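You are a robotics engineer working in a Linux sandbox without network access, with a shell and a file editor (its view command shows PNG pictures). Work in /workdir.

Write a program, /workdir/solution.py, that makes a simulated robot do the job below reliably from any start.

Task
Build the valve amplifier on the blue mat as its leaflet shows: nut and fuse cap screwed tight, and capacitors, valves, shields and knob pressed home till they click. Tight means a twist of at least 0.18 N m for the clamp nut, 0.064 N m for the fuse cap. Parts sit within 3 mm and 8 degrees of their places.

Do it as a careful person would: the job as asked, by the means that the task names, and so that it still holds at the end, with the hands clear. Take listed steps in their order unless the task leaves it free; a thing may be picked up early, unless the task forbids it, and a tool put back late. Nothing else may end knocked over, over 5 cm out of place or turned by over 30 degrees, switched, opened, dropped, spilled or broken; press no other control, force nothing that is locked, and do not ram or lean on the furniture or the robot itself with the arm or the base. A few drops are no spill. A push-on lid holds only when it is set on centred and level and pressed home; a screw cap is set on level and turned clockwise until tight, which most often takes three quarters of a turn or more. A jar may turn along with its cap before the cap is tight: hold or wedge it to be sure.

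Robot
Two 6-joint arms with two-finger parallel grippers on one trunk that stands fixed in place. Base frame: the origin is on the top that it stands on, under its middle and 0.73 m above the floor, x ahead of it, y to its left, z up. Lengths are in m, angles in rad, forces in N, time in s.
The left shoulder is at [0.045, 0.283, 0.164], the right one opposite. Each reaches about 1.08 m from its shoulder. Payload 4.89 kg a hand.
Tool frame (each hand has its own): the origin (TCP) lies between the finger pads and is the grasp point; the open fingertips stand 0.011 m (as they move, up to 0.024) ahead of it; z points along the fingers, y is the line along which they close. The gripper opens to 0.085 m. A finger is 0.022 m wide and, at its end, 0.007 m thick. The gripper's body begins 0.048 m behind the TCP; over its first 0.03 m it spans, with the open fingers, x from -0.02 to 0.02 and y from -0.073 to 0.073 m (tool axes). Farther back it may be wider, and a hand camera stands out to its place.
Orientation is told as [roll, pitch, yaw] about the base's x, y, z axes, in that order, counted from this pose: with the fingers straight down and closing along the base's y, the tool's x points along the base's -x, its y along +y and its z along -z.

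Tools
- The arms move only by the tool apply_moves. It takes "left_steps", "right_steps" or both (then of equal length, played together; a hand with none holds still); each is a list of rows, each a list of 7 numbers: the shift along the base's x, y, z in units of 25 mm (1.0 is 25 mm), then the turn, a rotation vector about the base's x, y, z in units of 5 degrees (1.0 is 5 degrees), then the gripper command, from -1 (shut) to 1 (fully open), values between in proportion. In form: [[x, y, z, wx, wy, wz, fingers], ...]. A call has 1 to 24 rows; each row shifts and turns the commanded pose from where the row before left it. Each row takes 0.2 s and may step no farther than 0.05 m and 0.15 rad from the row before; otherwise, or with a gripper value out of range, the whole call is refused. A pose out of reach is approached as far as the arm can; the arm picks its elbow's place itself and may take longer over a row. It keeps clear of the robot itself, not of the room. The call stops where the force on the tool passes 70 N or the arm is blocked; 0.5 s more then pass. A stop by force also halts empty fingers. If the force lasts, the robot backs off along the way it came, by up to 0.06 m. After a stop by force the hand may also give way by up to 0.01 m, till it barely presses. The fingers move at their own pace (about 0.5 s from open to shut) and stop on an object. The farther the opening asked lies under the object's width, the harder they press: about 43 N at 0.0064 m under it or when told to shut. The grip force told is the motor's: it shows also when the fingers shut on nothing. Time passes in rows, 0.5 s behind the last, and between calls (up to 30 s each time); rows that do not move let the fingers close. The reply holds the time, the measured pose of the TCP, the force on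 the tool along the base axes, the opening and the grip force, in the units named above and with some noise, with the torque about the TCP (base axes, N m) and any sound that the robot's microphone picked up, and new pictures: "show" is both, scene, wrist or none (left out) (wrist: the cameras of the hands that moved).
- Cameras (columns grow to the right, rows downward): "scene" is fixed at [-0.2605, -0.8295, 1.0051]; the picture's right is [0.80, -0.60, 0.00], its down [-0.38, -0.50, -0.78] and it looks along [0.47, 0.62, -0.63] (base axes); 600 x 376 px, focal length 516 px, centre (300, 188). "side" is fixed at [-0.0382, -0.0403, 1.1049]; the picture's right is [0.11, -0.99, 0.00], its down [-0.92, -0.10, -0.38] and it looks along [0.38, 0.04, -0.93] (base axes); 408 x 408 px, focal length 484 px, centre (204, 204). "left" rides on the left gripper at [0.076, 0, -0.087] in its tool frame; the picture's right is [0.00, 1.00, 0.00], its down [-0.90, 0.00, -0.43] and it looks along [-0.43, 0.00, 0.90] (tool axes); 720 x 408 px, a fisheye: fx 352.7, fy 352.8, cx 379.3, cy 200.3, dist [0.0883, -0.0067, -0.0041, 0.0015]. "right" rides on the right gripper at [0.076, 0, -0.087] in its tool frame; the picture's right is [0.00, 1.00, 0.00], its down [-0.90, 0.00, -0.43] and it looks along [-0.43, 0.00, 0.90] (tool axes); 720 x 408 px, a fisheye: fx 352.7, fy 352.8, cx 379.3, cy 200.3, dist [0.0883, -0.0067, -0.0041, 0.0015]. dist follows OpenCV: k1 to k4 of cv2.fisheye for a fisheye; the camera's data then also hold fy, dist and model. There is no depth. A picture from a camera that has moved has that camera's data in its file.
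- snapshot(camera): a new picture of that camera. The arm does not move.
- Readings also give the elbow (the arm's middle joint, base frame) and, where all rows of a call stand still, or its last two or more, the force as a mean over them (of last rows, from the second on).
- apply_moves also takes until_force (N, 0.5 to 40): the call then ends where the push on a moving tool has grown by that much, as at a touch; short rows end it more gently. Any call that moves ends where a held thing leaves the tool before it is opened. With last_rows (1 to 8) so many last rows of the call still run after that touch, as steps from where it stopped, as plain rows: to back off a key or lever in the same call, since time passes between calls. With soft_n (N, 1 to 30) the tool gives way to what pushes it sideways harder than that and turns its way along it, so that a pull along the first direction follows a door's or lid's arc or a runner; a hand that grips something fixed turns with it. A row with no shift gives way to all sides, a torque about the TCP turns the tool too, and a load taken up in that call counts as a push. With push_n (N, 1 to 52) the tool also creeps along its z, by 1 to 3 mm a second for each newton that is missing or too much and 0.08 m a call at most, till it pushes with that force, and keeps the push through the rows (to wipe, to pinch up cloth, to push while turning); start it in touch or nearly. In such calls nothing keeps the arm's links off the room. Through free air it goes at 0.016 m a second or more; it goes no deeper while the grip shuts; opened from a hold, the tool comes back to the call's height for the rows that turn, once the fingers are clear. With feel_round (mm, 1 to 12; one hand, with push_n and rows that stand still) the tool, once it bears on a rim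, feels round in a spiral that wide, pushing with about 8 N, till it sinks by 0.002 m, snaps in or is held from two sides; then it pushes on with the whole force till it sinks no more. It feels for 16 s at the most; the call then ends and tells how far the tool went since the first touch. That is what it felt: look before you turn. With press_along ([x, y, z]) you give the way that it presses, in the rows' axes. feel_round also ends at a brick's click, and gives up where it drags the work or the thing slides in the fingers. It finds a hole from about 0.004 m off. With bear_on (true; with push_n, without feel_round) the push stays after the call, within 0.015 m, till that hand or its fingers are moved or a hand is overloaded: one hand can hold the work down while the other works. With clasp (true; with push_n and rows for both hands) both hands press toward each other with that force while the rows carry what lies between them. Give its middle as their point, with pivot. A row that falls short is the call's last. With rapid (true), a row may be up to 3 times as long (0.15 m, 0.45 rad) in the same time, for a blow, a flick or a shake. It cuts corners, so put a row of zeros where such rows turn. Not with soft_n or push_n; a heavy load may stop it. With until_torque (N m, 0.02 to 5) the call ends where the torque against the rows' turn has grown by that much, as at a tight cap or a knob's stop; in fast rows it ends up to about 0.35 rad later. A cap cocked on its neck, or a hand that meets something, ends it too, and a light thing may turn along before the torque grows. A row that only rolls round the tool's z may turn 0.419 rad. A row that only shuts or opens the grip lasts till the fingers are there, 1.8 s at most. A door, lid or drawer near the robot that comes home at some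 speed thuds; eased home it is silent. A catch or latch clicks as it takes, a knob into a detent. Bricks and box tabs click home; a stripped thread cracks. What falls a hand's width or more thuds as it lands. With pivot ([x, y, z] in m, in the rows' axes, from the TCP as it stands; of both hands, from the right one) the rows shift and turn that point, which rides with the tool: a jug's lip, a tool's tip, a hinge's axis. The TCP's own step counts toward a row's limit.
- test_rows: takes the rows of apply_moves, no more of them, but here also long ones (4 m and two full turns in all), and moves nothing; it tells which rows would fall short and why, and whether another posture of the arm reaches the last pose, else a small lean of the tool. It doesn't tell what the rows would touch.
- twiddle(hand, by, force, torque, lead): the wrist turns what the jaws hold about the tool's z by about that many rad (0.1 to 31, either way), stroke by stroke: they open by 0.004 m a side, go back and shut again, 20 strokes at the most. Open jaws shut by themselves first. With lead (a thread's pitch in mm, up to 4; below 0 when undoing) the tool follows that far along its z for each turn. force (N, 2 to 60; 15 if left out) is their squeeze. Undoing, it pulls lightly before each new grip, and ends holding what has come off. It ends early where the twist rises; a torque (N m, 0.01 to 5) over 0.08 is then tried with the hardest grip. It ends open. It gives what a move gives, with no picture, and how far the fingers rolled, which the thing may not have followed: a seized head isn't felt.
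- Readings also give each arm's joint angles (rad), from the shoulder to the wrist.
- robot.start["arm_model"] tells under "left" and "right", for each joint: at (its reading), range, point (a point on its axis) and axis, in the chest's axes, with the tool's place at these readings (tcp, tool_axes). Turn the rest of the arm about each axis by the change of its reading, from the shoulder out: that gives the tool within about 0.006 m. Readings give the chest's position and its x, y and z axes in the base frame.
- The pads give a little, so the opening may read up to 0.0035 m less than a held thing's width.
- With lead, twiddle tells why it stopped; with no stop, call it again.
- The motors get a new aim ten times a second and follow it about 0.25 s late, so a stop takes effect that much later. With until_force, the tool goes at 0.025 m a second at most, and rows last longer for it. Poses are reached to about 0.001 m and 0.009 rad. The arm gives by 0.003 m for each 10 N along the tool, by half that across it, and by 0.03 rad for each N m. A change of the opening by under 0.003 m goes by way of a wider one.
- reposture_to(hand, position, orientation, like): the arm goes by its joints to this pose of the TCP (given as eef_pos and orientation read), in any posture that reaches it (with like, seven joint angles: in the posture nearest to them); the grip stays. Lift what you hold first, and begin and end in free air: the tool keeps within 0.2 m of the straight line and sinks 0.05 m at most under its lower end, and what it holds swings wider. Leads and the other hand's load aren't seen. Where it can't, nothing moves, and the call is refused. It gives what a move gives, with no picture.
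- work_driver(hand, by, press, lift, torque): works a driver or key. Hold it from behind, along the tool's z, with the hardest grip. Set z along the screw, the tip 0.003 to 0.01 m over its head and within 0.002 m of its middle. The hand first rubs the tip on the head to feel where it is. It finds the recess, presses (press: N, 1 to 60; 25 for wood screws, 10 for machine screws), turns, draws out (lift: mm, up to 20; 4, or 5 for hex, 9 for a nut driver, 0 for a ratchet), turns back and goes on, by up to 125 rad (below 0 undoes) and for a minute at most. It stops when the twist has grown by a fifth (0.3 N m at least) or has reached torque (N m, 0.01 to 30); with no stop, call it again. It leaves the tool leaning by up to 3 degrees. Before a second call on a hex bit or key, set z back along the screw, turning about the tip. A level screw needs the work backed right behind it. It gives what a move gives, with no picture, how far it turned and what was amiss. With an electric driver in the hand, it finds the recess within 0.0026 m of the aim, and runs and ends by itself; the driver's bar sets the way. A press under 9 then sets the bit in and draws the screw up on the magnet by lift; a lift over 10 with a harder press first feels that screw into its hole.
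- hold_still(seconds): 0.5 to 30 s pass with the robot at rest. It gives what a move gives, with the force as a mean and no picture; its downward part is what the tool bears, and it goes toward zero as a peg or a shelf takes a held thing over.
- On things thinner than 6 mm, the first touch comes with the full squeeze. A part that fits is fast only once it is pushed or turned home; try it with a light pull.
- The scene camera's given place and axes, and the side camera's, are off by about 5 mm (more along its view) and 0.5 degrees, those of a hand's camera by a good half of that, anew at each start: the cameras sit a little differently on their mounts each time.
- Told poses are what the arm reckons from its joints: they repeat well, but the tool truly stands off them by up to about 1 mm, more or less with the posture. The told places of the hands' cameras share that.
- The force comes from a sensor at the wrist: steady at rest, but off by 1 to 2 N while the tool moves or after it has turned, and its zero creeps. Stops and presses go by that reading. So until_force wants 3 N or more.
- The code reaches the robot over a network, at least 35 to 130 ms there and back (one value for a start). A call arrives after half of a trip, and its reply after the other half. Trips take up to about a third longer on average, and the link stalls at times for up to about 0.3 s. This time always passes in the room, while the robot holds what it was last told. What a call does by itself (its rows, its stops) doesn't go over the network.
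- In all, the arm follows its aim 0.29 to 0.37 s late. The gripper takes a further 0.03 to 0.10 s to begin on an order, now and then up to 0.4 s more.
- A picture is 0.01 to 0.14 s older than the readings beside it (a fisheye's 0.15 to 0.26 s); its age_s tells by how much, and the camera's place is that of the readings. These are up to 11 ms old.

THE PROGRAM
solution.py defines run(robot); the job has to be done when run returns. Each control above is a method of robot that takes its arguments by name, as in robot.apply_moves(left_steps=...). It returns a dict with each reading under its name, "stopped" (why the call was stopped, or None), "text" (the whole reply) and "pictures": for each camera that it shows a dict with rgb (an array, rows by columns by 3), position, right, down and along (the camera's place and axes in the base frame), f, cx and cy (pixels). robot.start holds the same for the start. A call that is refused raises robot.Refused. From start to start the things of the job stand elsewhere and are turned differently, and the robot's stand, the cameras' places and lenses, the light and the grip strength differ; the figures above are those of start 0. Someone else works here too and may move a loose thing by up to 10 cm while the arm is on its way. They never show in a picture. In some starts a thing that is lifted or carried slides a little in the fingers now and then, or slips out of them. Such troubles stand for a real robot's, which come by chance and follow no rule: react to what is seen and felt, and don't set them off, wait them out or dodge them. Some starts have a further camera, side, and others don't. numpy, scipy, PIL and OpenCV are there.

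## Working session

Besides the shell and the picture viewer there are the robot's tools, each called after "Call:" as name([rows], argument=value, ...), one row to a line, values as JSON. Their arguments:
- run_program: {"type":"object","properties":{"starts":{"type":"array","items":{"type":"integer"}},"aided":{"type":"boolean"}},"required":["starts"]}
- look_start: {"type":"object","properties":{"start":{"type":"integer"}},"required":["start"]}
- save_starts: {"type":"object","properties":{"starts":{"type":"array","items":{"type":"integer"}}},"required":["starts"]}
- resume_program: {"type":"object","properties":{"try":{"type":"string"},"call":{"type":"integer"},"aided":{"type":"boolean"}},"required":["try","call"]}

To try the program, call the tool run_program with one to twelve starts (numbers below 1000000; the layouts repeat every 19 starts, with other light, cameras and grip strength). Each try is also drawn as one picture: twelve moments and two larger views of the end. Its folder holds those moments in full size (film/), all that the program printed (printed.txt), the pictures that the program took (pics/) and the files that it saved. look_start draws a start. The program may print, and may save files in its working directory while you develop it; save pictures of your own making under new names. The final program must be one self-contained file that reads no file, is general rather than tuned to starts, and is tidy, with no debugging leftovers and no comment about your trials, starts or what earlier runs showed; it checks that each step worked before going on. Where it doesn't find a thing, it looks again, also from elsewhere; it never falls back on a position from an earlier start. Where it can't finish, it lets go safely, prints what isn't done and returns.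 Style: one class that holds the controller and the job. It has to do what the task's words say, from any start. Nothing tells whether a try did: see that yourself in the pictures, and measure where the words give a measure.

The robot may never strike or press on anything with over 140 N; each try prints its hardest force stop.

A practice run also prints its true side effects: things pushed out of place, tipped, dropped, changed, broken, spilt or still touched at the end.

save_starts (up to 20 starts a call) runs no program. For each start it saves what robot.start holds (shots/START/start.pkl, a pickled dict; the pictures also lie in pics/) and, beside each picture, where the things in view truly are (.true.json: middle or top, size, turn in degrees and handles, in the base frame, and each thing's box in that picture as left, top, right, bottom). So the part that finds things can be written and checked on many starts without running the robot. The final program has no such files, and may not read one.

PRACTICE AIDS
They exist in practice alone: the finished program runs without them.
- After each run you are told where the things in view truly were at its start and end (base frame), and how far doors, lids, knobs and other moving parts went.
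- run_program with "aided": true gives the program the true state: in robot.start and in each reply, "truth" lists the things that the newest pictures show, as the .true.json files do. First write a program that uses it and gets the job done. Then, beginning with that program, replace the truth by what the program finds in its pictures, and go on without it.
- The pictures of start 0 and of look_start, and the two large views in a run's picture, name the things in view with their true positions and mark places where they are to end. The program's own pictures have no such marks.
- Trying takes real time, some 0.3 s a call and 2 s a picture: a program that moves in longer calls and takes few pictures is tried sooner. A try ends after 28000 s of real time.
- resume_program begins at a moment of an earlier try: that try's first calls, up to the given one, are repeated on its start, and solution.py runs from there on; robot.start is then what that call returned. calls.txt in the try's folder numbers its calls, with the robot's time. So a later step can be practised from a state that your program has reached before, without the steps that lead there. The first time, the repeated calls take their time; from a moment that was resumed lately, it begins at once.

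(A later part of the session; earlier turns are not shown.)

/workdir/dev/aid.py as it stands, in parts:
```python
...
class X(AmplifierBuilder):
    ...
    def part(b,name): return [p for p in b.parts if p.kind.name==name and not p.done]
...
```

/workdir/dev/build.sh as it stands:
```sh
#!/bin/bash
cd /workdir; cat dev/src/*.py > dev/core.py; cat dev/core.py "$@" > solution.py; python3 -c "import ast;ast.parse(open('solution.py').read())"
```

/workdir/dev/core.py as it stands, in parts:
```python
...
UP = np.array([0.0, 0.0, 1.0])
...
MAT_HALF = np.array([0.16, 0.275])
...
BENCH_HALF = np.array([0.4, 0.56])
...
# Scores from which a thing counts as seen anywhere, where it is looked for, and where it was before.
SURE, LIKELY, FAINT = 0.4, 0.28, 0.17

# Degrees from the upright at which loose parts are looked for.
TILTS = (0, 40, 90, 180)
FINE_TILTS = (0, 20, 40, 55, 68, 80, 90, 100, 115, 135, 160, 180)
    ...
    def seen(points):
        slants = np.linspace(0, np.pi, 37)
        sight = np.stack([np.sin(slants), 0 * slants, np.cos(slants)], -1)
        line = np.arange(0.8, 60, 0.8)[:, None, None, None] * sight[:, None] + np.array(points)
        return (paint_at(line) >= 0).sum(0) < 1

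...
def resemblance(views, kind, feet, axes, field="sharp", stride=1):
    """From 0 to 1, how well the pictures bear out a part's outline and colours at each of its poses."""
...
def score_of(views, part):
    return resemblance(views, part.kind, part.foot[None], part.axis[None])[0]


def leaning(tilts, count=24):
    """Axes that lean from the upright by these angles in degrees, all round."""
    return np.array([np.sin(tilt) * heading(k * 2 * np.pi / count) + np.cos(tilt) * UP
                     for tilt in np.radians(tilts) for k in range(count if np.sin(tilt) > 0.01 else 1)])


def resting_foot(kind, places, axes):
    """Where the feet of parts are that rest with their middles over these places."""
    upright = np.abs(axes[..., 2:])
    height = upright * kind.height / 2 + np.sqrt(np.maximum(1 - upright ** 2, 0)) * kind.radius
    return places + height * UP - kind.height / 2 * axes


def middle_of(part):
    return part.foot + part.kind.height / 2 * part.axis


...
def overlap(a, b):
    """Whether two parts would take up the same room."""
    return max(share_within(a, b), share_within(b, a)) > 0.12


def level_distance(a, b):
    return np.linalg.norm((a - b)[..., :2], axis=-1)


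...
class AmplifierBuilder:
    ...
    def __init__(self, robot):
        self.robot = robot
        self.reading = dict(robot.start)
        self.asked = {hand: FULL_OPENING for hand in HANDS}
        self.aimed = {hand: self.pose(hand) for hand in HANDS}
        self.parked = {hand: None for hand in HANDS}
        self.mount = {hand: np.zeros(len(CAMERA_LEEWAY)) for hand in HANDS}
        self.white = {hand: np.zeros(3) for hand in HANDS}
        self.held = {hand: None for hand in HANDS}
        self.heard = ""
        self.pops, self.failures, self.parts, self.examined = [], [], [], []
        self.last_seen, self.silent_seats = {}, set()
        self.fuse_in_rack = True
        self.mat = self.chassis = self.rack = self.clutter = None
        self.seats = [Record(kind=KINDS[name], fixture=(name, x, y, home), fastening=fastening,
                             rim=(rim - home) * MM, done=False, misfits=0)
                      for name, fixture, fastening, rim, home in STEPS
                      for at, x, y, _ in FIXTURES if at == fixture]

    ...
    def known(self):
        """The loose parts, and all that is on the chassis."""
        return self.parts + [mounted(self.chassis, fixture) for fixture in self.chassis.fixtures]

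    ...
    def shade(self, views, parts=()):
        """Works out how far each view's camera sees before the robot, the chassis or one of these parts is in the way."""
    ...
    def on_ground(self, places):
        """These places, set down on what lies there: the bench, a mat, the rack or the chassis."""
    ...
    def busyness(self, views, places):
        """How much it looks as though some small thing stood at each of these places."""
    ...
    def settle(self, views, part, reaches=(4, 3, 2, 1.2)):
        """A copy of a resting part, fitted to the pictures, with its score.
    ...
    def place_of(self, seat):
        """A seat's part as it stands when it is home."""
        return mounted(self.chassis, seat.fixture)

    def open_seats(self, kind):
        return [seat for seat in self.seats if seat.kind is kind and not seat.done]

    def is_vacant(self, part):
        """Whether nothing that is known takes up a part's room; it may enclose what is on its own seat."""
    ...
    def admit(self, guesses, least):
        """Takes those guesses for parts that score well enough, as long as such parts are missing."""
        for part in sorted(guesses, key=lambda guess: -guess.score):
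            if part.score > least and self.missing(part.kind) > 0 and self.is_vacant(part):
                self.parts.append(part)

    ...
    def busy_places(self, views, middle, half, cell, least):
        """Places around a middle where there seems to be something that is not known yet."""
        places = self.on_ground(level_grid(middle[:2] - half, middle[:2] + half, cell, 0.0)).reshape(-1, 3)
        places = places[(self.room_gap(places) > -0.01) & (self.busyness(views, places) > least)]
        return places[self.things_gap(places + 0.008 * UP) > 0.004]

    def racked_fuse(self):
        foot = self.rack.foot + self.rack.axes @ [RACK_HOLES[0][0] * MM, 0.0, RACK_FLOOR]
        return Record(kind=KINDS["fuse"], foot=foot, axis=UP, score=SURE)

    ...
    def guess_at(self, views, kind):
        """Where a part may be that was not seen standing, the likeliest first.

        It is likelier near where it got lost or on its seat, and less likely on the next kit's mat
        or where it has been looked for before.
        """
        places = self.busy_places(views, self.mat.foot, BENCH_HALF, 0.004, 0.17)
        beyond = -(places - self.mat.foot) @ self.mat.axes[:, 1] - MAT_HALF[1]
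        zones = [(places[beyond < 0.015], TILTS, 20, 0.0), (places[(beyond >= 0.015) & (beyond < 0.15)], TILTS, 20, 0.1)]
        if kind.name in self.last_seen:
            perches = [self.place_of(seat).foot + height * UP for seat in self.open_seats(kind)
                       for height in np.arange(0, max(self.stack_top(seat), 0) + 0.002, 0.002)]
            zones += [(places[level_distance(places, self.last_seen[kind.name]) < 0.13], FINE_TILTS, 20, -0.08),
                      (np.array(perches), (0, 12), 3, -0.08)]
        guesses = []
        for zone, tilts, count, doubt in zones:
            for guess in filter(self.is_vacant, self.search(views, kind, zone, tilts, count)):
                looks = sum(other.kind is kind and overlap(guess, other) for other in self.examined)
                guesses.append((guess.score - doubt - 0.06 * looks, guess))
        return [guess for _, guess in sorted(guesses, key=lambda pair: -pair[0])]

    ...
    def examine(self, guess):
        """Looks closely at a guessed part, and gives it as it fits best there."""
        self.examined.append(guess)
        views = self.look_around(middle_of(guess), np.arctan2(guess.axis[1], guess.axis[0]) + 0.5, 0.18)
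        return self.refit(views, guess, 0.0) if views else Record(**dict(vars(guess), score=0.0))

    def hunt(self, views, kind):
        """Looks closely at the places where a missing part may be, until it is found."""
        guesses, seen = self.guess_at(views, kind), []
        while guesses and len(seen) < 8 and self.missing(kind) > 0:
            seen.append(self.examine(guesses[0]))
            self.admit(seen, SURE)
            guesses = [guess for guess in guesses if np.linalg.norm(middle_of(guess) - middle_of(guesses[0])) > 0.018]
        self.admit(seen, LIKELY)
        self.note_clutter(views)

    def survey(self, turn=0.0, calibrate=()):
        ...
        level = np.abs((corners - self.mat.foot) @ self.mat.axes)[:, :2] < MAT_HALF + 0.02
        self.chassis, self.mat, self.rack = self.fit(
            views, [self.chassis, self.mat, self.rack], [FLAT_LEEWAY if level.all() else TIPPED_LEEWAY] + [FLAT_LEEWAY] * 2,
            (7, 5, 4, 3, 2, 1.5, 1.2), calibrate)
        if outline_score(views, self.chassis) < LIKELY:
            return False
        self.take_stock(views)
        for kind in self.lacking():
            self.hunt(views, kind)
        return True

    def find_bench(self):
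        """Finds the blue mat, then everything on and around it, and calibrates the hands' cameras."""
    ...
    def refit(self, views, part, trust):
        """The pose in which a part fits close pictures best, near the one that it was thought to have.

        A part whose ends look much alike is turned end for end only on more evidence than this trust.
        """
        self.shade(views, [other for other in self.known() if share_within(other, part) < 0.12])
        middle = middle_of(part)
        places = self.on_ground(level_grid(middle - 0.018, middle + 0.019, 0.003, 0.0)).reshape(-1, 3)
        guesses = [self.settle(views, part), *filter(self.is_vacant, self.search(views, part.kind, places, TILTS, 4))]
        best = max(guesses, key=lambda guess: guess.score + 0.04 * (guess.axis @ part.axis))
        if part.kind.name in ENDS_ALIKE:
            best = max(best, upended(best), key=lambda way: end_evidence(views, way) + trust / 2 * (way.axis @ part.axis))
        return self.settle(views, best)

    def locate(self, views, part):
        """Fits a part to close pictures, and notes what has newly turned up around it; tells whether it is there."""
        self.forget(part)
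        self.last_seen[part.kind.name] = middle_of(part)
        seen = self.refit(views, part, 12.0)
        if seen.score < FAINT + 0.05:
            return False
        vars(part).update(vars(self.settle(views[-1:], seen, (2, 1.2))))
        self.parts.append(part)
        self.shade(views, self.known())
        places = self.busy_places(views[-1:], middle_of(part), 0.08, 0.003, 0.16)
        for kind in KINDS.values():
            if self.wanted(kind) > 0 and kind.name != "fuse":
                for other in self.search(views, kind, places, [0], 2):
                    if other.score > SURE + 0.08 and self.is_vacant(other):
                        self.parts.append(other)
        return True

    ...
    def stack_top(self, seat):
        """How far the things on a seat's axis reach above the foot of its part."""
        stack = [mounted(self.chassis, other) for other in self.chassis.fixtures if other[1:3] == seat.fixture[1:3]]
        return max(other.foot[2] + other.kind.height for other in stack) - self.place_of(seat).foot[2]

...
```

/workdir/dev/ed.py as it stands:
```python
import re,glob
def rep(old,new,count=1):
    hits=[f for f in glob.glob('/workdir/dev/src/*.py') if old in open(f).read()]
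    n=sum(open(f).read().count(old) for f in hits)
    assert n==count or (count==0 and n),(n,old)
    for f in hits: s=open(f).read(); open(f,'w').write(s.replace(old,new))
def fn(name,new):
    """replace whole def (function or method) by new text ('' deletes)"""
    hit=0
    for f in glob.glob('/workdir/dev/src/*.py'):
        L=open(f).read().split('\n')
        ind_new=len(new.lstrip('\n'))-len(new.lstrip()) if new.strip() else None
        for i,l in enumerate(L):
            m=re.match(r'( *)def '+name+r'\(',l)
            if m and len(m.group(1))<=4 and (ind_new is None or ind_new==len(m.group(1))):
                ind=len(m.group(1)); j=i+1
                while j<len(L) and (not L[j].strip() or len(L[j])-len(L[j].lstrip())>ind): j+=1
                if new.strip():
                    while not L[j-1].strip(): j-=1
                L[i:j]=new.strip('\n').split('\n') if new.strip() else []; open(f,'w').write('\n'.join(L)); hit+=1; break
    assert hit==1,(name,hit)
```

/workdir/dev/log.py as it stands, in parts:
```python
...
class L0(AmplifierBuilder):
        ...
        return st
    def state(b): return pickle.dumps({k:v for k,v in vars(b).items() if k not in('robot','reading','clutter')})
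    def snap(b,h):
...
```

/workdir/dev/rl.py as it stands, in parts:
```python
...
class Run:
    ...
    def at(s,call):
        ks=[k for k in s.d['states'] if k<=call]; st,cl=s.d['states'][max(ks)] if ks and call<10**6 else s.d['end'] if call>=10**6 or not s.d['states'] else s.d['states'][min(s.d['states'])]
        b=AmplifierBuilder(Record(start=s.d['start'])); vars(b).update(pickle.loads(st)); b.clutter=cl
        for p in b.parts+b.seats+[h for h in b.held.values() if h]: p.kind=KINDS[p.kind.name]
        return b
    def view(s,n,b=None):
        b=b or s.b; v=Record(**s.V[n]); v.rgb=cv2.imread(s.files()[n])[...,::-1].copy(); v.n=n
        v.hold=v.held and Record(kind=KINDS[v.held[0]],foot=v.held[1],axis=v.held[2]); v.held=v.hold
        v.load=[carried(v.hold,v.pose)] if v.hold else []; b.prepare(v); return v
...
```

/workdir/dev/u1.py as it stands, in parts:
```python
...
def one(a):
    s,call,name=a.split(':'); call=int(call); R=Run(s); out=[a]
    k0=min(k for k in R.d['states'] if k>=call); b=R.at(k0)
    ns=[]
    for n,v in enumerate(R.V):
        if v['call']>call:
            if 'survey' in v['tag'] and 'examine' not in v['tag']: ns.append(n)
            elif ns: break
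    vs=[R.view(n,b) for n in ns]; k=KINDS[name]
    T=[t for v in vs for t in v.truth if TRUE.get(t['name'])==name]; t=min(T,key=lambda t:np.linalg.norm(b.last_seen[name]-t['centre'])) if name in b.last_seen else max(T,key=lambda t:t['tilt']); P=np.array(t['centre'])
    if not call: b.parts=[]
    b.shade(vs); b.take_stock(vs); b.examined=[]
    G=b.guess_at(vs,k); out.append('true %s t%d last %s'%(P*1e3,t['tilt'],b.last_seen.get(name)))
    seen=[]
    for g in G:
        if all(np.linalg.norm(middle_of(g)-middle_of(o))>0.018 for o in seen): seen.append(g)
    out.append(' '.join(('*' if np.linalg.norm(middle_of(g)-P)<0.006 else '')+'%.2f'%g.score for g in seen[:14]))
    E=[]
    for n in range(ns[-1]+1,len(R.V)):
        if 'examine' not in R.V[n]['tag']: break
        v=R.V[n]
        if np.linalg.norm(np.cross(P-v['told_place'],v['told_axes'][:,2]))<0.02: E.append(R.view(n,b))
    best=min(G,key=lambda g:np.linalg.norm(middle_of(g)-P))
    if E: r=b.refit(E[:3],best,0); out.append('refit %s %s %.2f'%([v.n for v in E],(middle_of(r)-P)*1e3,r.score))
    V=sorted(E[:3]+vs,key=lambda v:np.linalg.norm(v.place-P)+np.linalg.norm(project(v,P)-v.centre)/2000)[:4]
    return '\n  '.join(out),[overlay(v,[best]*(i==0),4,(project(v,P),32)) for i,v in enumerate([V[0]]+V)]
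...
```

View /workdir/pics/a.png

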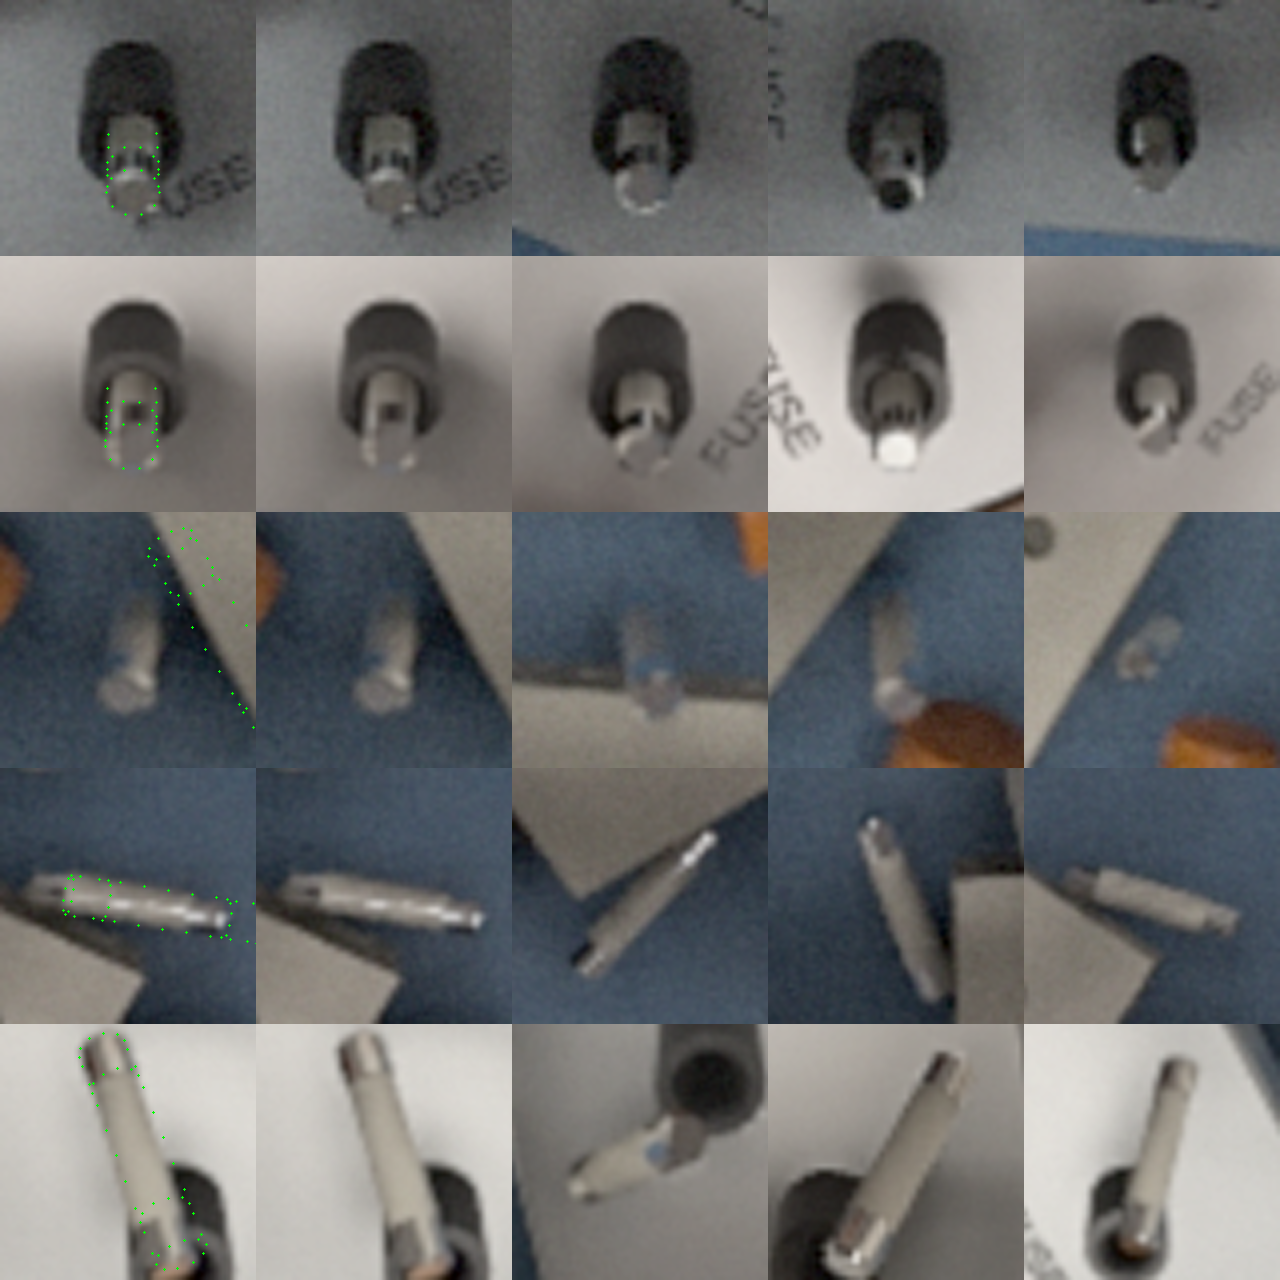

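```bash
cd /workdir/dev; python3 - <<'EOF'
from ed import *
fn('search','''
    def search(self, views, kind, places, tilts, count, before=()):
        """The likeliest poses of a part that rests over one of these places with one of these tilts.

        What the views before show just as well does not count.
        """
        def merit(chunk, stride):
            now, then = (resemblance(some, kind, feet[chunk], axes[chunk], "broad", stride) for some in (views, before))
            return now - np.maximum(then, 0)

        feet = resting_foot(kind, places[:, None], leaning(tilts)).reshape(-1, 3)
        axes = np.tile(leaning(tilts), (len(places), 1))
        for stride, keep in ((7, 200 * count), (1, 100 * count)):
            merits = [merit(slice(k, k + 2000), stride) for k in range(0, len(feet) + 1, 2000)]
            best = np.argsort(-np.concatenate(merits))[:keep]
            feet, axes = feet[best], axes[best]
        found = []
        while len(feet) and len(found) < count:
            found.append(self.settle(views, Record(kind=kind, foot=feet[0], axis=axes[0])))
            apart = (np.linalg.norm(feet - feet[0], axis=1) > 0.01) | (axes @ axes[0] < 0.8)
            feet, axes = feet[apart], axes[apart]
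        return found
''')
fn('guess_at','''
    def discounted(self, guess):
        """A guess at a lost part, its score less what the first survey shows of it where no such part was."""
        if guess.kind.name in self.last_seen and not any(
                part.kind is guess.kind and overlap(part, guess) for part in self.first_parts):
            guess.score -= max(score_of(self.first_views, guess) - 0.05, 0.0)
        return guess

    def guess_at(self, views, kind):
        """Where a part may be that was not seen standing, the likeliest first.

        It is likelier near where it got lost, on its seat or where it came from, and less likely
        on the next kit's mat or where it has been looked for before.
        """
        places = self.busy_places(views, self.mat.foot, BENCH_HALF, min(kind.radius, 0.004), 0.17)
        beyond = -(places - self.mat.foot) @ self.mat.axes[:, 1] - MAT_HALF[1]
        zones = [(places[beyond < 0.015], TILTS, 20, 0.0), (places[(beyond >= 0.015) & (beyond < 0.15)], TILTS, 20, 0.1)]
        guesses, before = [], []
        if kind.name in self.last_seen:
            perches = [self.place_of(seat).foot + height * UP for seat in self.open_seats(kind)
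                       for height in np.arange(0, max(self.stack_top(seat), 0) + 0.002, 0.002)]
            zones += [(places[level_distance(places, self.last_seen[kind.name]) < 0.13], FINE_TILTS, 20, -0.08),
                      (places, [0], 6, 0.0), (np.array(perches), (0, 12), 3, -0.08)]
            guesses = [(self.settle(views, part), -0.04) for part in self.first_parts if part.kind is kind]
            before = self.first_views
        guesses += [(guess, doubt) for zone, tilts, count, doubt in zones
                    for guess in self.search(views, kind, zone, tilts, count, before)]
        ranked = []
        for guess, doubt in guesses:
            looks = sum(other.kind is kind and overlap(guess, other) for other in self.examined)
            ranked.append((self.discounted(guess).score - doubt - 0.06 * looks, guess))
        return [guess for _, guess in sorted(ranked, key=lambda pair: -pair[0]) if self.is_vacant(guess)]
''')
rep("return self.refit(views, guess, 0.0) if views","return self.discounted(self.refit(views, guess, 0.0)) if views")
rep("        self.last_seen, self.silent_seats = {}, set()\n","        self.last_seen, self.silent_seats = {}, set()\n        self.first_views, self.first_parts = [], []\n")
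rep('''            self.hunt(views, kind)
        return True''','''            self.hunt(views, kind)
        if calibrate:
            self.first_views, self.first_parts = views[:11], [copy.copy(part) for part in self.parts]
        return True''')
import re
s=open('log.py').read()
s=s.replace("not in('robot','reading','clutter')","not in('robot','reading','clutter','first_views')"); open('log.py','w').write(s)
s=open('rl.py').read()
s=s.replace("for p in b.parts+b.seats+","for p in b.parts+b.seats+b.first_parts+b.examined+"); open('rl.py','w').write(s)
s=open('u1.py').read()
s=s.replace("    if not call: b.parts=[]\n","""    if not call: b.parts=[]
    else:
        b0=R.at(0); b.first_parts=b0.parts; b.first_views=[R.view(n,b0) for n,v in enumerate(R.V[:20]) if 'survey' in v['tag']][:11]; b0.shade(b.first_views,b0.known())
""").replace("r=b.refit(E[:3],best,0);","r=b.discounted(b.refit(E[:3],best,0));").replace("out.append('true %s t%d last %s'%(P*1e3,t['tilt'],b.last_seen.get(name)))","out.append('true %s t%d last %s busy %.2f'%(P*1e3,t['tilt'],b.last_seen.get(name),b.busyness(vs,b.on_ground(P)[None])[0]))"); open('u1.py','w').write(s)
EOF
cd ..; dev/build.sh dev/log.py; cd dev; rm -f ../pics/a.png; time OMP_NUM_THREADS=1 python3 u1.py 77:397:fuse 78:406:fuse 80:370:fuse 76:317:fuse 84:648:fuse 82:328:nut
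```

```text
77:397:fuse
  true [328.  -4.  63.] t0 last [ 0.33 -0.    0.13] busy 0.00
  *0.21 0.19 0.19 0.17 0.24 0.14 0.13 0.20 0.19 0.19 0.15 0.14 0.14 0.09
  refit [100, 101, 102] [-0.09 -0.01 -0.09] 0.36
78:406:fuse
  true [350.  32.  63.] t0 last [0.35 0.03 0.13] busy 0.00
  0.23 0.20 0.20 0.16 *0.16 0.14 0.20 0.17 0.14 0.13 0.13 0.09 0.18 0.17
  refit [114, 115, 116] [-0.52  0.53  0.  ] 0.20
80:370:fuse
  true [ 352. -112.   18.] t0 last [ 0.28 -0.1   0.15] busy 0.24
  0.22 0.18 0.16 *0.23 0.15 0.18 0.13 0.12 0.12 0.21 0.00 0.18 0.07 0.06
  refit [98, 99, 100] [ 0.65  0.35 -0.2 ] 0.28
76:317:fuse
  true [418. -93.   5.] t90 last [ 0.33 -0.06  0.15] busy 0.22
  *0.42 0.16 0.16 0.15 0.22 0.18 0.18 0.17 0.15 0.06 0.11 0.21 0.07 0.10
  refit [84, 85, 86, 88, 89] [ 0.53  0.17 -0.02] 0.50
84:648:fuse
  true [320.  13.  60.] t135 last [0.31 0.   0.13] busy 0.31
  *0.33 0.23 0.28 0.20 0.19 0.24 0.21 0.18 0.08 0.14 0.24 0.10 0.11 0.20
  refit [137, 139, 140, 141, 142, 154, 156] [ 0.47 -0.22  1.13] 0.47
82:328:nut
  true [291. 110.  61.] t53 last [0.29 0.04 0.15] busy 0.31
  0.33 0.13 0.13 0.17 0.09 0.08 0.15 0.13 0.12 0.04 0.12 0.10 0.10 0.09
  refit [99, 110] [-2.25  0.1  -1.24] 0.45
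real	5m42.416s
user	10m35.422s
sys	0m1.094s
```

```bash
cd /workdir/dev; cat > u5.py <<'EOF'
from rl import *
def one(s):
    R=Run(s); b=R.at(0); b.parts=[]
    for n,v in enumerate(R.V):
        if v['tag'].endswith('pick_up'):
            T=[t for t in v['truth'] if t['name']=='cartridge fuse']
            if T and np.linalg.norm((v['pose'][:3]-T[0]['centre'])[:2])<0.01:
                vs=[R.view(m,b) for m in (n-1,n)]; p=b.racked_fuse(); P=np.array(T[0]['centre']); e0=middle_of(p)-P
                r=b.refit(vs,p,12.); r2=b.settle(vs[-1:],r,(2,1.2))
                return s,e0*1e3,'%.2f'%r.score,(middle_of(r)-P)*1e3,(middle_of(r2)-P)*1e3,'%.0f'%np.degrees(np.arccos(r2.axis[2]))
from multiprocessing import Pool
for o in Pool(2).imap(one,[os.path.basename(d) for d in sorted(glob.glob('/workdir/runs/02[023]*')) if os.path.exists(d+'/log.pkl')]):
    if o: print(*o)
EOF
OMP_NUM_THREADS=1 python3 u5.py
```

```text
020_start57 [-0.42 -0.77 -0.  ] 0.35 [ 0.01 -0.01 -0.08] [-0.06  0.   -0.08] 0
020_start58 [ 0.22 -0.21 -0.  ] 0.37 [ 0.38  0.48 -0.06] [ 0.42  0.36 -0.06] 0
020_start59 [ 0.36 -0.47 -0.  ] 0.45 [-0.14 -0.5   0.02] [-0.04 -0.4   0.02] 0
020_start60 [-0.57 -1.49 -0.  ] 0.29 [-15.39  -6.28  -9.98] [-15.45  -6.26  -9.99] 93
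020_start63 [ 0.22 -0.34 -0.  ] 0.38 [ 0.58  0.31 -0.11] [ 0.48  0.4  -0.11] 0
020_start68 [-0.08 -0.62 -0.  ] 0.42 [ 0.07 -0.34 -0.06] [ 0.06 -0.3  -0.06] 0
020_start75 [-0.46 -0.55 -0.  ] 0.39 [-0.42  0.21 -0.01] [-0.5   0.21 -0.01] 0
022_start61 [ 0.04 -0.77 -0.  ] 0.41 [ 0.72  0.77 -0.88] [ 0.64  0.68 -0.87] 2
022_start62 [ 0.12  0.48 -0.  ] 0.34 [ 0.46 -0.03 -0.07] [ 0.41 -0.08 -0.07] 0
022_start64 [ 0.32 -0.6  -0.  ] 0.39 [-16.31  -3.04  -9.88] [-16.36  -3.08  -9.88] 92
022_start66 [ 0.21 -0.6   0.  ] 0.30 [ 0.58 -0.48 -0.11] [ 0.27 -0.54 -0.11] 0
022_start67 [-0.46  0.16 -0.  ] 0.49 [-1.61  0.85  1.01] [-1.57  0.87  1.01] 2
022_start70 [-0.76 -0.09 -0.  ] 0.39 [-0.51  0.13 -0.02] [-0.51  0.2  -0.02] 0
022_start74 [-0.4 -0.5 -0. ] 0.41 [ 0.28  0.64 -0.04] [ 0.24  0.61 -0.03] 0
023_start76 [ 0.36 -0.81  0.  ] 0.32 [17.01 -4.56 -8.25] [16.92 -4.68 -8.25] 91
023_start77 [ 0.23 -0.23 -0.  ] 0.44 [ 0.53  0.25 -0.06] [ 0.43  0.34 -0.05] 0
023_start78 [ 0.08 -0.16 -0.  ] 0.44 [-0.62  0.23 -0.02] [-0.63  0.19 -0.03] 0
023_start80 [ 0.47 -0.38 -0.  ] 0.36 [-16.37  -3.03  -9.16] [-16.4   -3.11  -9.16] 92
023_start82 [ 0.04 -0.5  -0.  ] 0.41 [-0.05 -0.17 -0.07] [-0.1  -0.12 -0.07] 0
023_start84 [ 0.24 -0.33 -0.  ] 0.38 [0.27 0.08 0.05] [0.27 0.04 0.05] 0
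023_start87 [ 0.27 -0.16 -0.  ] 0.39 [0.56 0.55 0.  ] [0.75 0.53 0.  ] 0
023_start91 [-0.13 -0.67 -0.  ] 0.33 [-0.54 -0.07  0.01] [-0.54 -0.07  0.02] 0
```

```bash
cd /workdir/dev; python3 - <<'EOF'
from ed import *
fn('discounted','''
    def backdrop(self, kind):
        """The first survey's pictures, if every part of this kind was found in them."""
        complete = sum(part.kind is kind for part in self.first_parts) == sum(seat.kind is kind for seat in self.seats)
        return self.first_views if complete else []

    def discounted(self, guess):
        """A guess with its score lowered by what the first survey shows of it where no such part was."""
        if not any(part.kind is guess.kind and overlap(part, guess) for part in self.first_parts):
            guess.score -= max(score_of(self.backdrop(guess.kind), guess) - 0.05, 0.0)
        return guess
''')
rep("        guesses, before = [], []\n","        guesses = []\n")
rep("            before = self.first_views\n","")
rep("tilts, count, before)]","tilts, count, self.backdrop(kind))]")
rep("return self.discounted(self.refit(views, guess, 0.0)) if views","return self.refit(views, guess, 0.0) if views")
rep("best = max(guesses, key=lambda guess: guess.score + 0.04 * (guess.axis @ part.axis))","best = max(map(self.discounted, guesses), key=lambda guess: guess.score + 0.04 * (guess.axis @ part.axis))")
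rep("        return self.settle(views, best)\n","        return self.discounted(self.settle(views, best))\n")
s=open('rl.py').read()
s=s.replace("    def view(s,n,b=None):","""    def first(s,b):
        b0=s.at(0); b.first_parts=b0.parts; b.first_views=[s.view(n,b0) for n,v in enumerate(s.V[:20]) if 'survey' in v['tag']][:11]; b0.shade(b.first_views,b0.known())
    def view(s,n,b=None):"""); open('rl.py','w').write(s)
s=open('u5.py').read()
s=s.replace("b.parts=[]","b.parts=[]; R.first(b)").replace("s,e0*1e3,","s[9:],").replace("(middle_of(r)-P)*1e3,",""); open('u5.py','w').write(s)
EOF
cd ..; dev/build.sh dev/log.py; cd dev; OMP_NUM_THREADS=1 python3 u5.py | paste - - -; grep -h -A1 "PICK fuse \[" ../runs/02[023]*/log.txt | grep locate | sed 's/.*deg//' | paste - - -
```

```text
57 0.35 [-0.06  0.   -0.08] 0	58 0.37 [ 0.42  0.36 -0.06] 0	59 0.45 [-0.04 -0.4   0.02] 0
60 0.24 [ 1.37 -1.98 -0.02] 0	63 0.38 [ 0.48  0.4  -0.11] 0	68 0.42 [ 0.06 -0.3  -0.06] 0
75 0.39 [-0.5   0.21 -0.01] 0	61 0.41 [ 0.64  0.68 -0.87] 2	62 0.34 [ 0.41 -0.08 -0.07] 0
64 0.33 [ 0.69 -0.22 -0.71] 1	66 0.30 [ 0.27 -0.54 -0.11] 0	67 0.49 [-1.57  0.87  1.01] 2
70 0.39 [-0.51  0.2  -0.02] 0	74 0.41 [ 0.24  0.61 -0.03] 0	76 0.24 [ 0.88 -0.4  -0.06] 0
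77 0.44 [ 0.43  0.34 -0.05] 0	78 0.44 [-0.63  0.19 -0.03] 0	80 0.31 [ 0.52  0.19 -0.07] 0
82 0.41 [-0.1  -0.12 -0.07] 0	84 0.38 [0.27 0.04 0.05] 0	87 0.39 [0.75 0.53 0.  ] 0
91 0.33 [-0.54 -0.07  0.02] 0		
219 738   locate v [45, 46] moved [0.1 0.6 0. ] s0.42 err [-0.3 -0.1 -0. ] tilt 0/0 cpu 0 	162 593   locate v [28, 29] moved [-0.1  0.8  0. ] s0.42 err [ 0.1  0.6 -0. ] tilt 0/0 cpu 0 	211 655   locate v [41, 42] moved [-0.5 -0.5 -0. ] s0.42 err [-0.2 -1.   0. ] tilt 0/0 cpu 0 
201 627   locate v [33, 34] moved [ 1.6 -1.2 -0. ] s0.42 err [ 1.  -2.7 -0. ] tilt 0/0 cpu 0 	162 527   locate v [28, 29] moved [0.1 0.3 0. ] s0.42 err [ 0.3  0.  -0. ] tilt 0/0 cpu 0 	162 555   locate v [28, 29] moved [ 0.1 -0.1  0. ] s0.42 err [ 0.  -0.8 -0. ] tilt 0/0 cpu 0 
182 591   locate v [31, 32] moved [-0.1  0.5  0. ] s0.42 err [-0.6 -0.  -0. ] tilt 0/0 cpu 0 	224 649   locate v [44, 45] moved [ 0.9  2.1 -0.8] s0.27 err [ 0.6  0.7 -0.8] tilt 2/0 cpu 1 	183 509   locate v [30, 31] moved [ 0.2 -0.6 -0. ] s0.23 err [ 0.4 -0.1 -0. ] tilt 0/0 cpu 1 
196 529   locate v [34, 35] moved [ 0.6 -0.  -0.7] s0.20 err [ 0.8 -0.2 -0.7] tilt 2/0 cpu 1 	347 834   locate v [74, 75] moved [-0.4  0.1 -0. ] s0.22 err [ 0.2 -0.6 -0. ] tilt 0/0 cpu 1 	218 618   locate v [43, 44] moved [-1.3  1.1  1.1] s0.35 err [-1.6  0.8  1. ] tilt 2/0 cpu 1 
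172 502   locate v [30, 31] moved [ 0.2  0.3 -0. ] s0.31 err [-0.5  0.2 -0. ] tilt 0/0 cpu 1 	 s0.20 err [ 0.9 -0.3 -0.1] tilt 0/0 	 s0.41 err [ 1.1  0.6 -0.1] tilt 2/0 
797 1812   locate v [200, 201] GONE 	 s0.28 err [-0.6  0.2  0. ] tilt 0/0 	 s0.25 err [ 80.  -47.4 -34. ] tilt 0/0 
 s0.22 err [ 0.5  0.2 -0.1] tilt 0/0 	 s0.34 err [-0.1 -0.  -0.1] tilt 0/0 	 s0.28 err [ 0.1 -0.4  0.2] tilt 2/0 
 s0.26 err [  18.6 -131.6  -43.8] tilt 40/135 	 s0.46 err [  22.7 -128.2  -42.6] tilt 6/135 	 s0.40 err [  24.8 -126.5  -42. ] tilt 0/135 
 s0.22 err [ 0.  -0.   0.7] tilt 45/135 	 s0.34 err [0.8 0.6 0. ] tilt 0/0 	 s0.28 err [1.2 0.5 0.2] tilt 0/0 
 s0.23 err [-0.5 -0.1 -0. ] tilt 0/0 	 s0.44 err [ 1.  -0.9 -0.6] tilt 91/91 	 s0.51 err [ 0.9 -0.6  0.3] tilt 87/91 
 s0.35 err [ 1.8 -0.6  0.1] tilt 90/90 	 s0.40 err [ 0.2 -0.2  0. ] tilt 0/180 	
```

```bash
cd /workdir/dev; python3 - <<'EOF'
from ed import *
rep("SURE, LIKELY, FAINT = 0.4, 0.28, 0.17\n","SURE, LIKELY, FAINT = 0.4, 0.28, 0.17\n# The share of those that is asked of a thin and pale part.\nFAINTNESS = {\"fuse\": 0.68}\n")
rep("if seen.score < FAINT + 0.05:","if seen.score < (FAINT + 0.05) * FAINTNESS.get(part.kind.name, 1):")
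rep("self.admit(seen, LIKELY)","self.admit(seen, LIKELY * FAINTNESS.get(kind.name, 1))")
rep("guesses = [(self.settle(views, part), -0.04) for part in self.first_parts if part.kind is kind]","guesses = [(self.settle(views, part), -0.04) for part in [*self.first_parts, self.racked_fuse()]\n                       if part.kind is kind]")
EOF
cd ..; dev/build.sh dev/log.py; cd dev; cat fake.py | head -50; (time OMP_NUM_THREADS=1 timeout 560 python3 fake.py) 2>&1 | tail -30 | cut -c1-220
```

```text
from data import *
import re
class Fake:
    class Refused(Exception): pass
    def __init__(s,start):
        s.start=start; s.r={k:v for k,v in start.items() if k not in('pictures',)}; s.t=0; s.calls=0; s.pics=0; s.b=None
    def apply_moves(s,**k):
        s.calls+=1; stopped=None
        for h in HANDS:
            if h+'_steps' not in k: continue
            rows=np.array(k[h+'_steps']); assert len(rows)<=24
            assert np.linalg.norm(rows[:,:3],axis=1).max()<=2 and np.linalg.norm(rows[:,3:6],axis=1).max()*np.radians(5)<=0.15,rows
            p=np.array(s.r[h+'_eef_pos']); R=Rotation.from_euler('xyz',s.r[h+'_orientation'])
            for r in rows:
                p=p+r[:3]*.025; R=Rotation.from_rotvec(r[3:6]*5,degrees=True)*R; s.t+=max(.2,np.linalg.norm(r[:3]) if 'until_force' in k else 0)
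            s.t+=.6; s.r[h+'_eef_pos']=p; s.r[h+'_orientation']=R.as_euler('xyz'); w=(rows[-1,6]+1)/2*.085
            s.r[h+'_gripper_width']=w if w>0.001 else s.width
        return dict(s.r,stopped=stopped)
class F(AmplifierBuilder):
    def snap(b,h): b.robot.pics+=1; b.robot.t+=1; return Record(hand=h)
    def locate(b,views,part): b.out+=f' v{len(views)}'; return True
    def pick_up(b,part,p): b.robot.width=width_of(p.hold); b.out+=' PICK'*(not p.direct); return super().pick_up(part,p)
    def check_chassis(b,v): return True
    def check_hold(b,v): pass
    def verify(b,*a): return True
    def survey(b,*a): b.out+=' SURVEY'
    def rest(b,h,seat,target): b.glide(h,shifted(b.aimed[h],-b.to_go(h,target)*UP)); return True
    click=screw=rest
    def travel(b,h,g):
        t=time.time(); r=super().travel(h,g); b.tr+=time.time()-t
        if not r: b.out+=f' NOTRAVEL({h} {b.aimed[h]}->{g})'
        return r
    def plan_grasp(b,part,seat=None,**k):
        if k: return super().plan_grasp(part,seat,**k)
        t=time.time(); p=super().plan_grasp(part,seat); pass
        b.out+=f'\n  {part.kind.name} {part.foot[:2]} '+(f'{p.hand[0]} sw{p.swing} r{p.risk:.1f} '+('' if p.direct else f'SLANT{np.degrees(np.arctan2(p.hold.axis[0],-p.hold.axis[2])):.0f}{" END"*int(is_endwise(p.hold))}') if p else 'NOPLAN')+f' {time.time()-t:.1f}s'; return p
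    def plan_rest(b,h):
        t=time.time(); p,q=super().plan_rest(h); b.out+=f' rest {q.foot[:2]} z{q.axis[2]:.0f} r{p.risk:.1f} {time.time()-t:.1f}s' if p else ' NOREST'; return p,q
    def let_go(b,p): b.out+=f' put(sw{p.swing} r{p.risk:.1f})'; super().let_go(p)
def scene(s):
    st,mat,rack,ch,cl,parts=pickle.load(open(f'/workdir/dev/scene{s}.pkl','rb'))
    b=F(Fake(st)); b.out=''; b.tr=0
    for h in HANDS: b.glide(h,shifted(b.aimed[h],[-.02,0,.08])); b.park(h)
    b.mat,b.rack,b.chassis,b.clutter=mat,rack,ch,cl; b.parts=[Record(kind=KINDS[n],foot=f,axis=a) for n,f,a in parts]; return b
def job(s):
    b=scene(s); t=time.time(); b.build()
    L=b.out.split('\n'); L=L if V else [l for l in L if any(w in l for w in('PICK','NO','SURV'))]
    return f'{s} L{s%19} done {sum(x.done for x in b.seats)} sim {b.robot.t:.0f}s calls {b.robot.calls} pics {b.robot.pics} cpu {time.time()-t:.0f} travel {b.tr:.0f}'+''.join('\n'+l for l in list(dict.fromkeys(re.sub(r' [0-2]\.\ds','',l) for l in L))[:20 if V else 7])
V='-v' in sys.argv
if __name__=='__main__':
  small valve [ 0.21 -0.29] l sw0.0 r1.3 SLANT-80 PICK v2 rest [ 0.2  -0.21] z0 r0.5 put(sw0.0 r0.5)
  small valve [ 0.2  -0.21] l sw0.0 r0.6 SLANT-50 PICK v2 rest [ 0.23 -0.21] z1 r0.5 put(sw0.0 r0.5)
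  shield [ 0.16 -0.3 ] l sw1.0 r0.6 SLANT0 PICK v2 rest [ 0.23 -0.21] z1 r0.4 NOTRAVEL(right [ 0.16 -0.03  0.64  0.    0.    2.57]->[ 0.44 -0.29  0.64  0.    0.    1.57]) put(sw0.0 r0.4)
  shield [ 0.14 -0.02] l sw0.0 r0.4 SLANT10 PICK v2 rest [0.25 0.21] z1 r0.4 put(sw0.0 r0.4)
29 L10 done 14 sim 533s calls 252 pics 48 cpu 11 travel 1
  transformer [ 0.11 -0.04] l sw0.0 r0.4 SLANT20 PICK v2 rest [ 0.15 -0.05] z1 r0.4 put(sw0.0 r0.4)
  small valve [ 0.48 -0.57] r sw0.0 r0.7 SLANT40 PICK v2 rest [ 0.35 -0.27] z1 r0.4 put(sw0.0 r0.4)
  shield [ 0.19 -0.14] r sw0.0 r0.4 SLANT0 PICK v2 rest [ 0.15 -0.15] z1 r0.4 put(sw0.0 r0.4)
31 L12 done 14 sim 453s calls 220 pics 44 cpu 9 travel 1
  dish [ 0.09 -0.05] r sw0.0 r0.5 SLANT20 PICK v2 rest [ 0.15 -0.05] z1 r0.4 put(sw0.0 r0.4)
32 L13 done 14 sim 476s calls 226 pics 44 cpu 11 travel 1
  nut [0.04 0.18] r sw1.0 r0.6  v2 NOTRAVEL(left [ 0.16  0.03  0.64  0.    0.   -2.57]->[ 0.44  0.29  0.64  0.    0.   -1.57]) put(sw0.0 r1.0)
  small valve [ 0.48 -0.48] r sw0.0 r0.6 SLANT40 PICK v2 rest [ 0.17 -0.17] z1 r0.4 put(sw0.0 r0.4)
34 L15 done 14 sim 544s calls 254 pics 48 cpu 17 travel 1
  dish [0.12 0.21] r sw0.5 r0.5  v2 NOTRAVEL(left [ 0.33  0.13  0.64  0.    0.   -2.07]->[ 0.44  0.29  0.64  0.    0.   -1.57]) put(sw0.0 r0.9)
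  fuse cap [ 0.15 -0.29] r sw0.0 r0.5 SLANT20 PICK v2 rest [ 0.27 -0.27] z1 r0.4 put(sw0.0 r0.4)
  large valve [0.42 0.23] r sw0.0 r0.4 SLANT-80 3.4s PICK v2 rest [0.37 0.29] z0 r0.4 put(sw0.0 r0.4)
  large valve [0.37 0.29] l sw0.0 r0.4 SLANT-50 PICK v2 rest [0.45 0.29] z1 r0.5 put(sw0.0 r0.5)
36 L17 done 14 sim 508s calls 240 pics 46 cpu 9 travel 1
  dish [0.14 0.28] r sw1.0 r0.6  v2 NOTRAVEL(left [ 0.16  0.03  0.64  0.    0.   -2.57]->[ 0.44  0.29  0.64  0.    0.   -1.57]) put(sw0.0 r0.9)
  small valve [0.38 0.43] l sw0.0 r0.4 SLANT-60 PICK v2 rest [0.36 0.45] z0 r0.4 put(sw0.0 r0.4)
  small valve [0.36 0.45] l sw0.0 r0.4 SLANT-50 PICK v2 rest [0.45 0.45] z1 r0.5 put(sw0.0 r0.5)
37 L18 done 14 sim 530s calls 252 pics 48 cpu 10 travel 1
  transformer [0.11 0.05] r sw0.0 r0.4 SLANT20 PICK v2 rest [0.15 0.07] z1 r0.4 put(sw0.0 r0.4)
  capacitor [ 0.33 -0.24] r sw0.0 r0.4 SLANT0 PICK v2 rest [ 0.27 -0.17] z1 r0.4 put(sw0.0 r0.4)
  shield [ 0.07 -0.08] l sw0.0 r0.5 SLANT10 PICK v2 rest [ 0.15 -0.13] z1 r0.4 put(sw0.0 r0.4)

real	1m52.560s
user	3m34.468s
sys	0m0.132s
```

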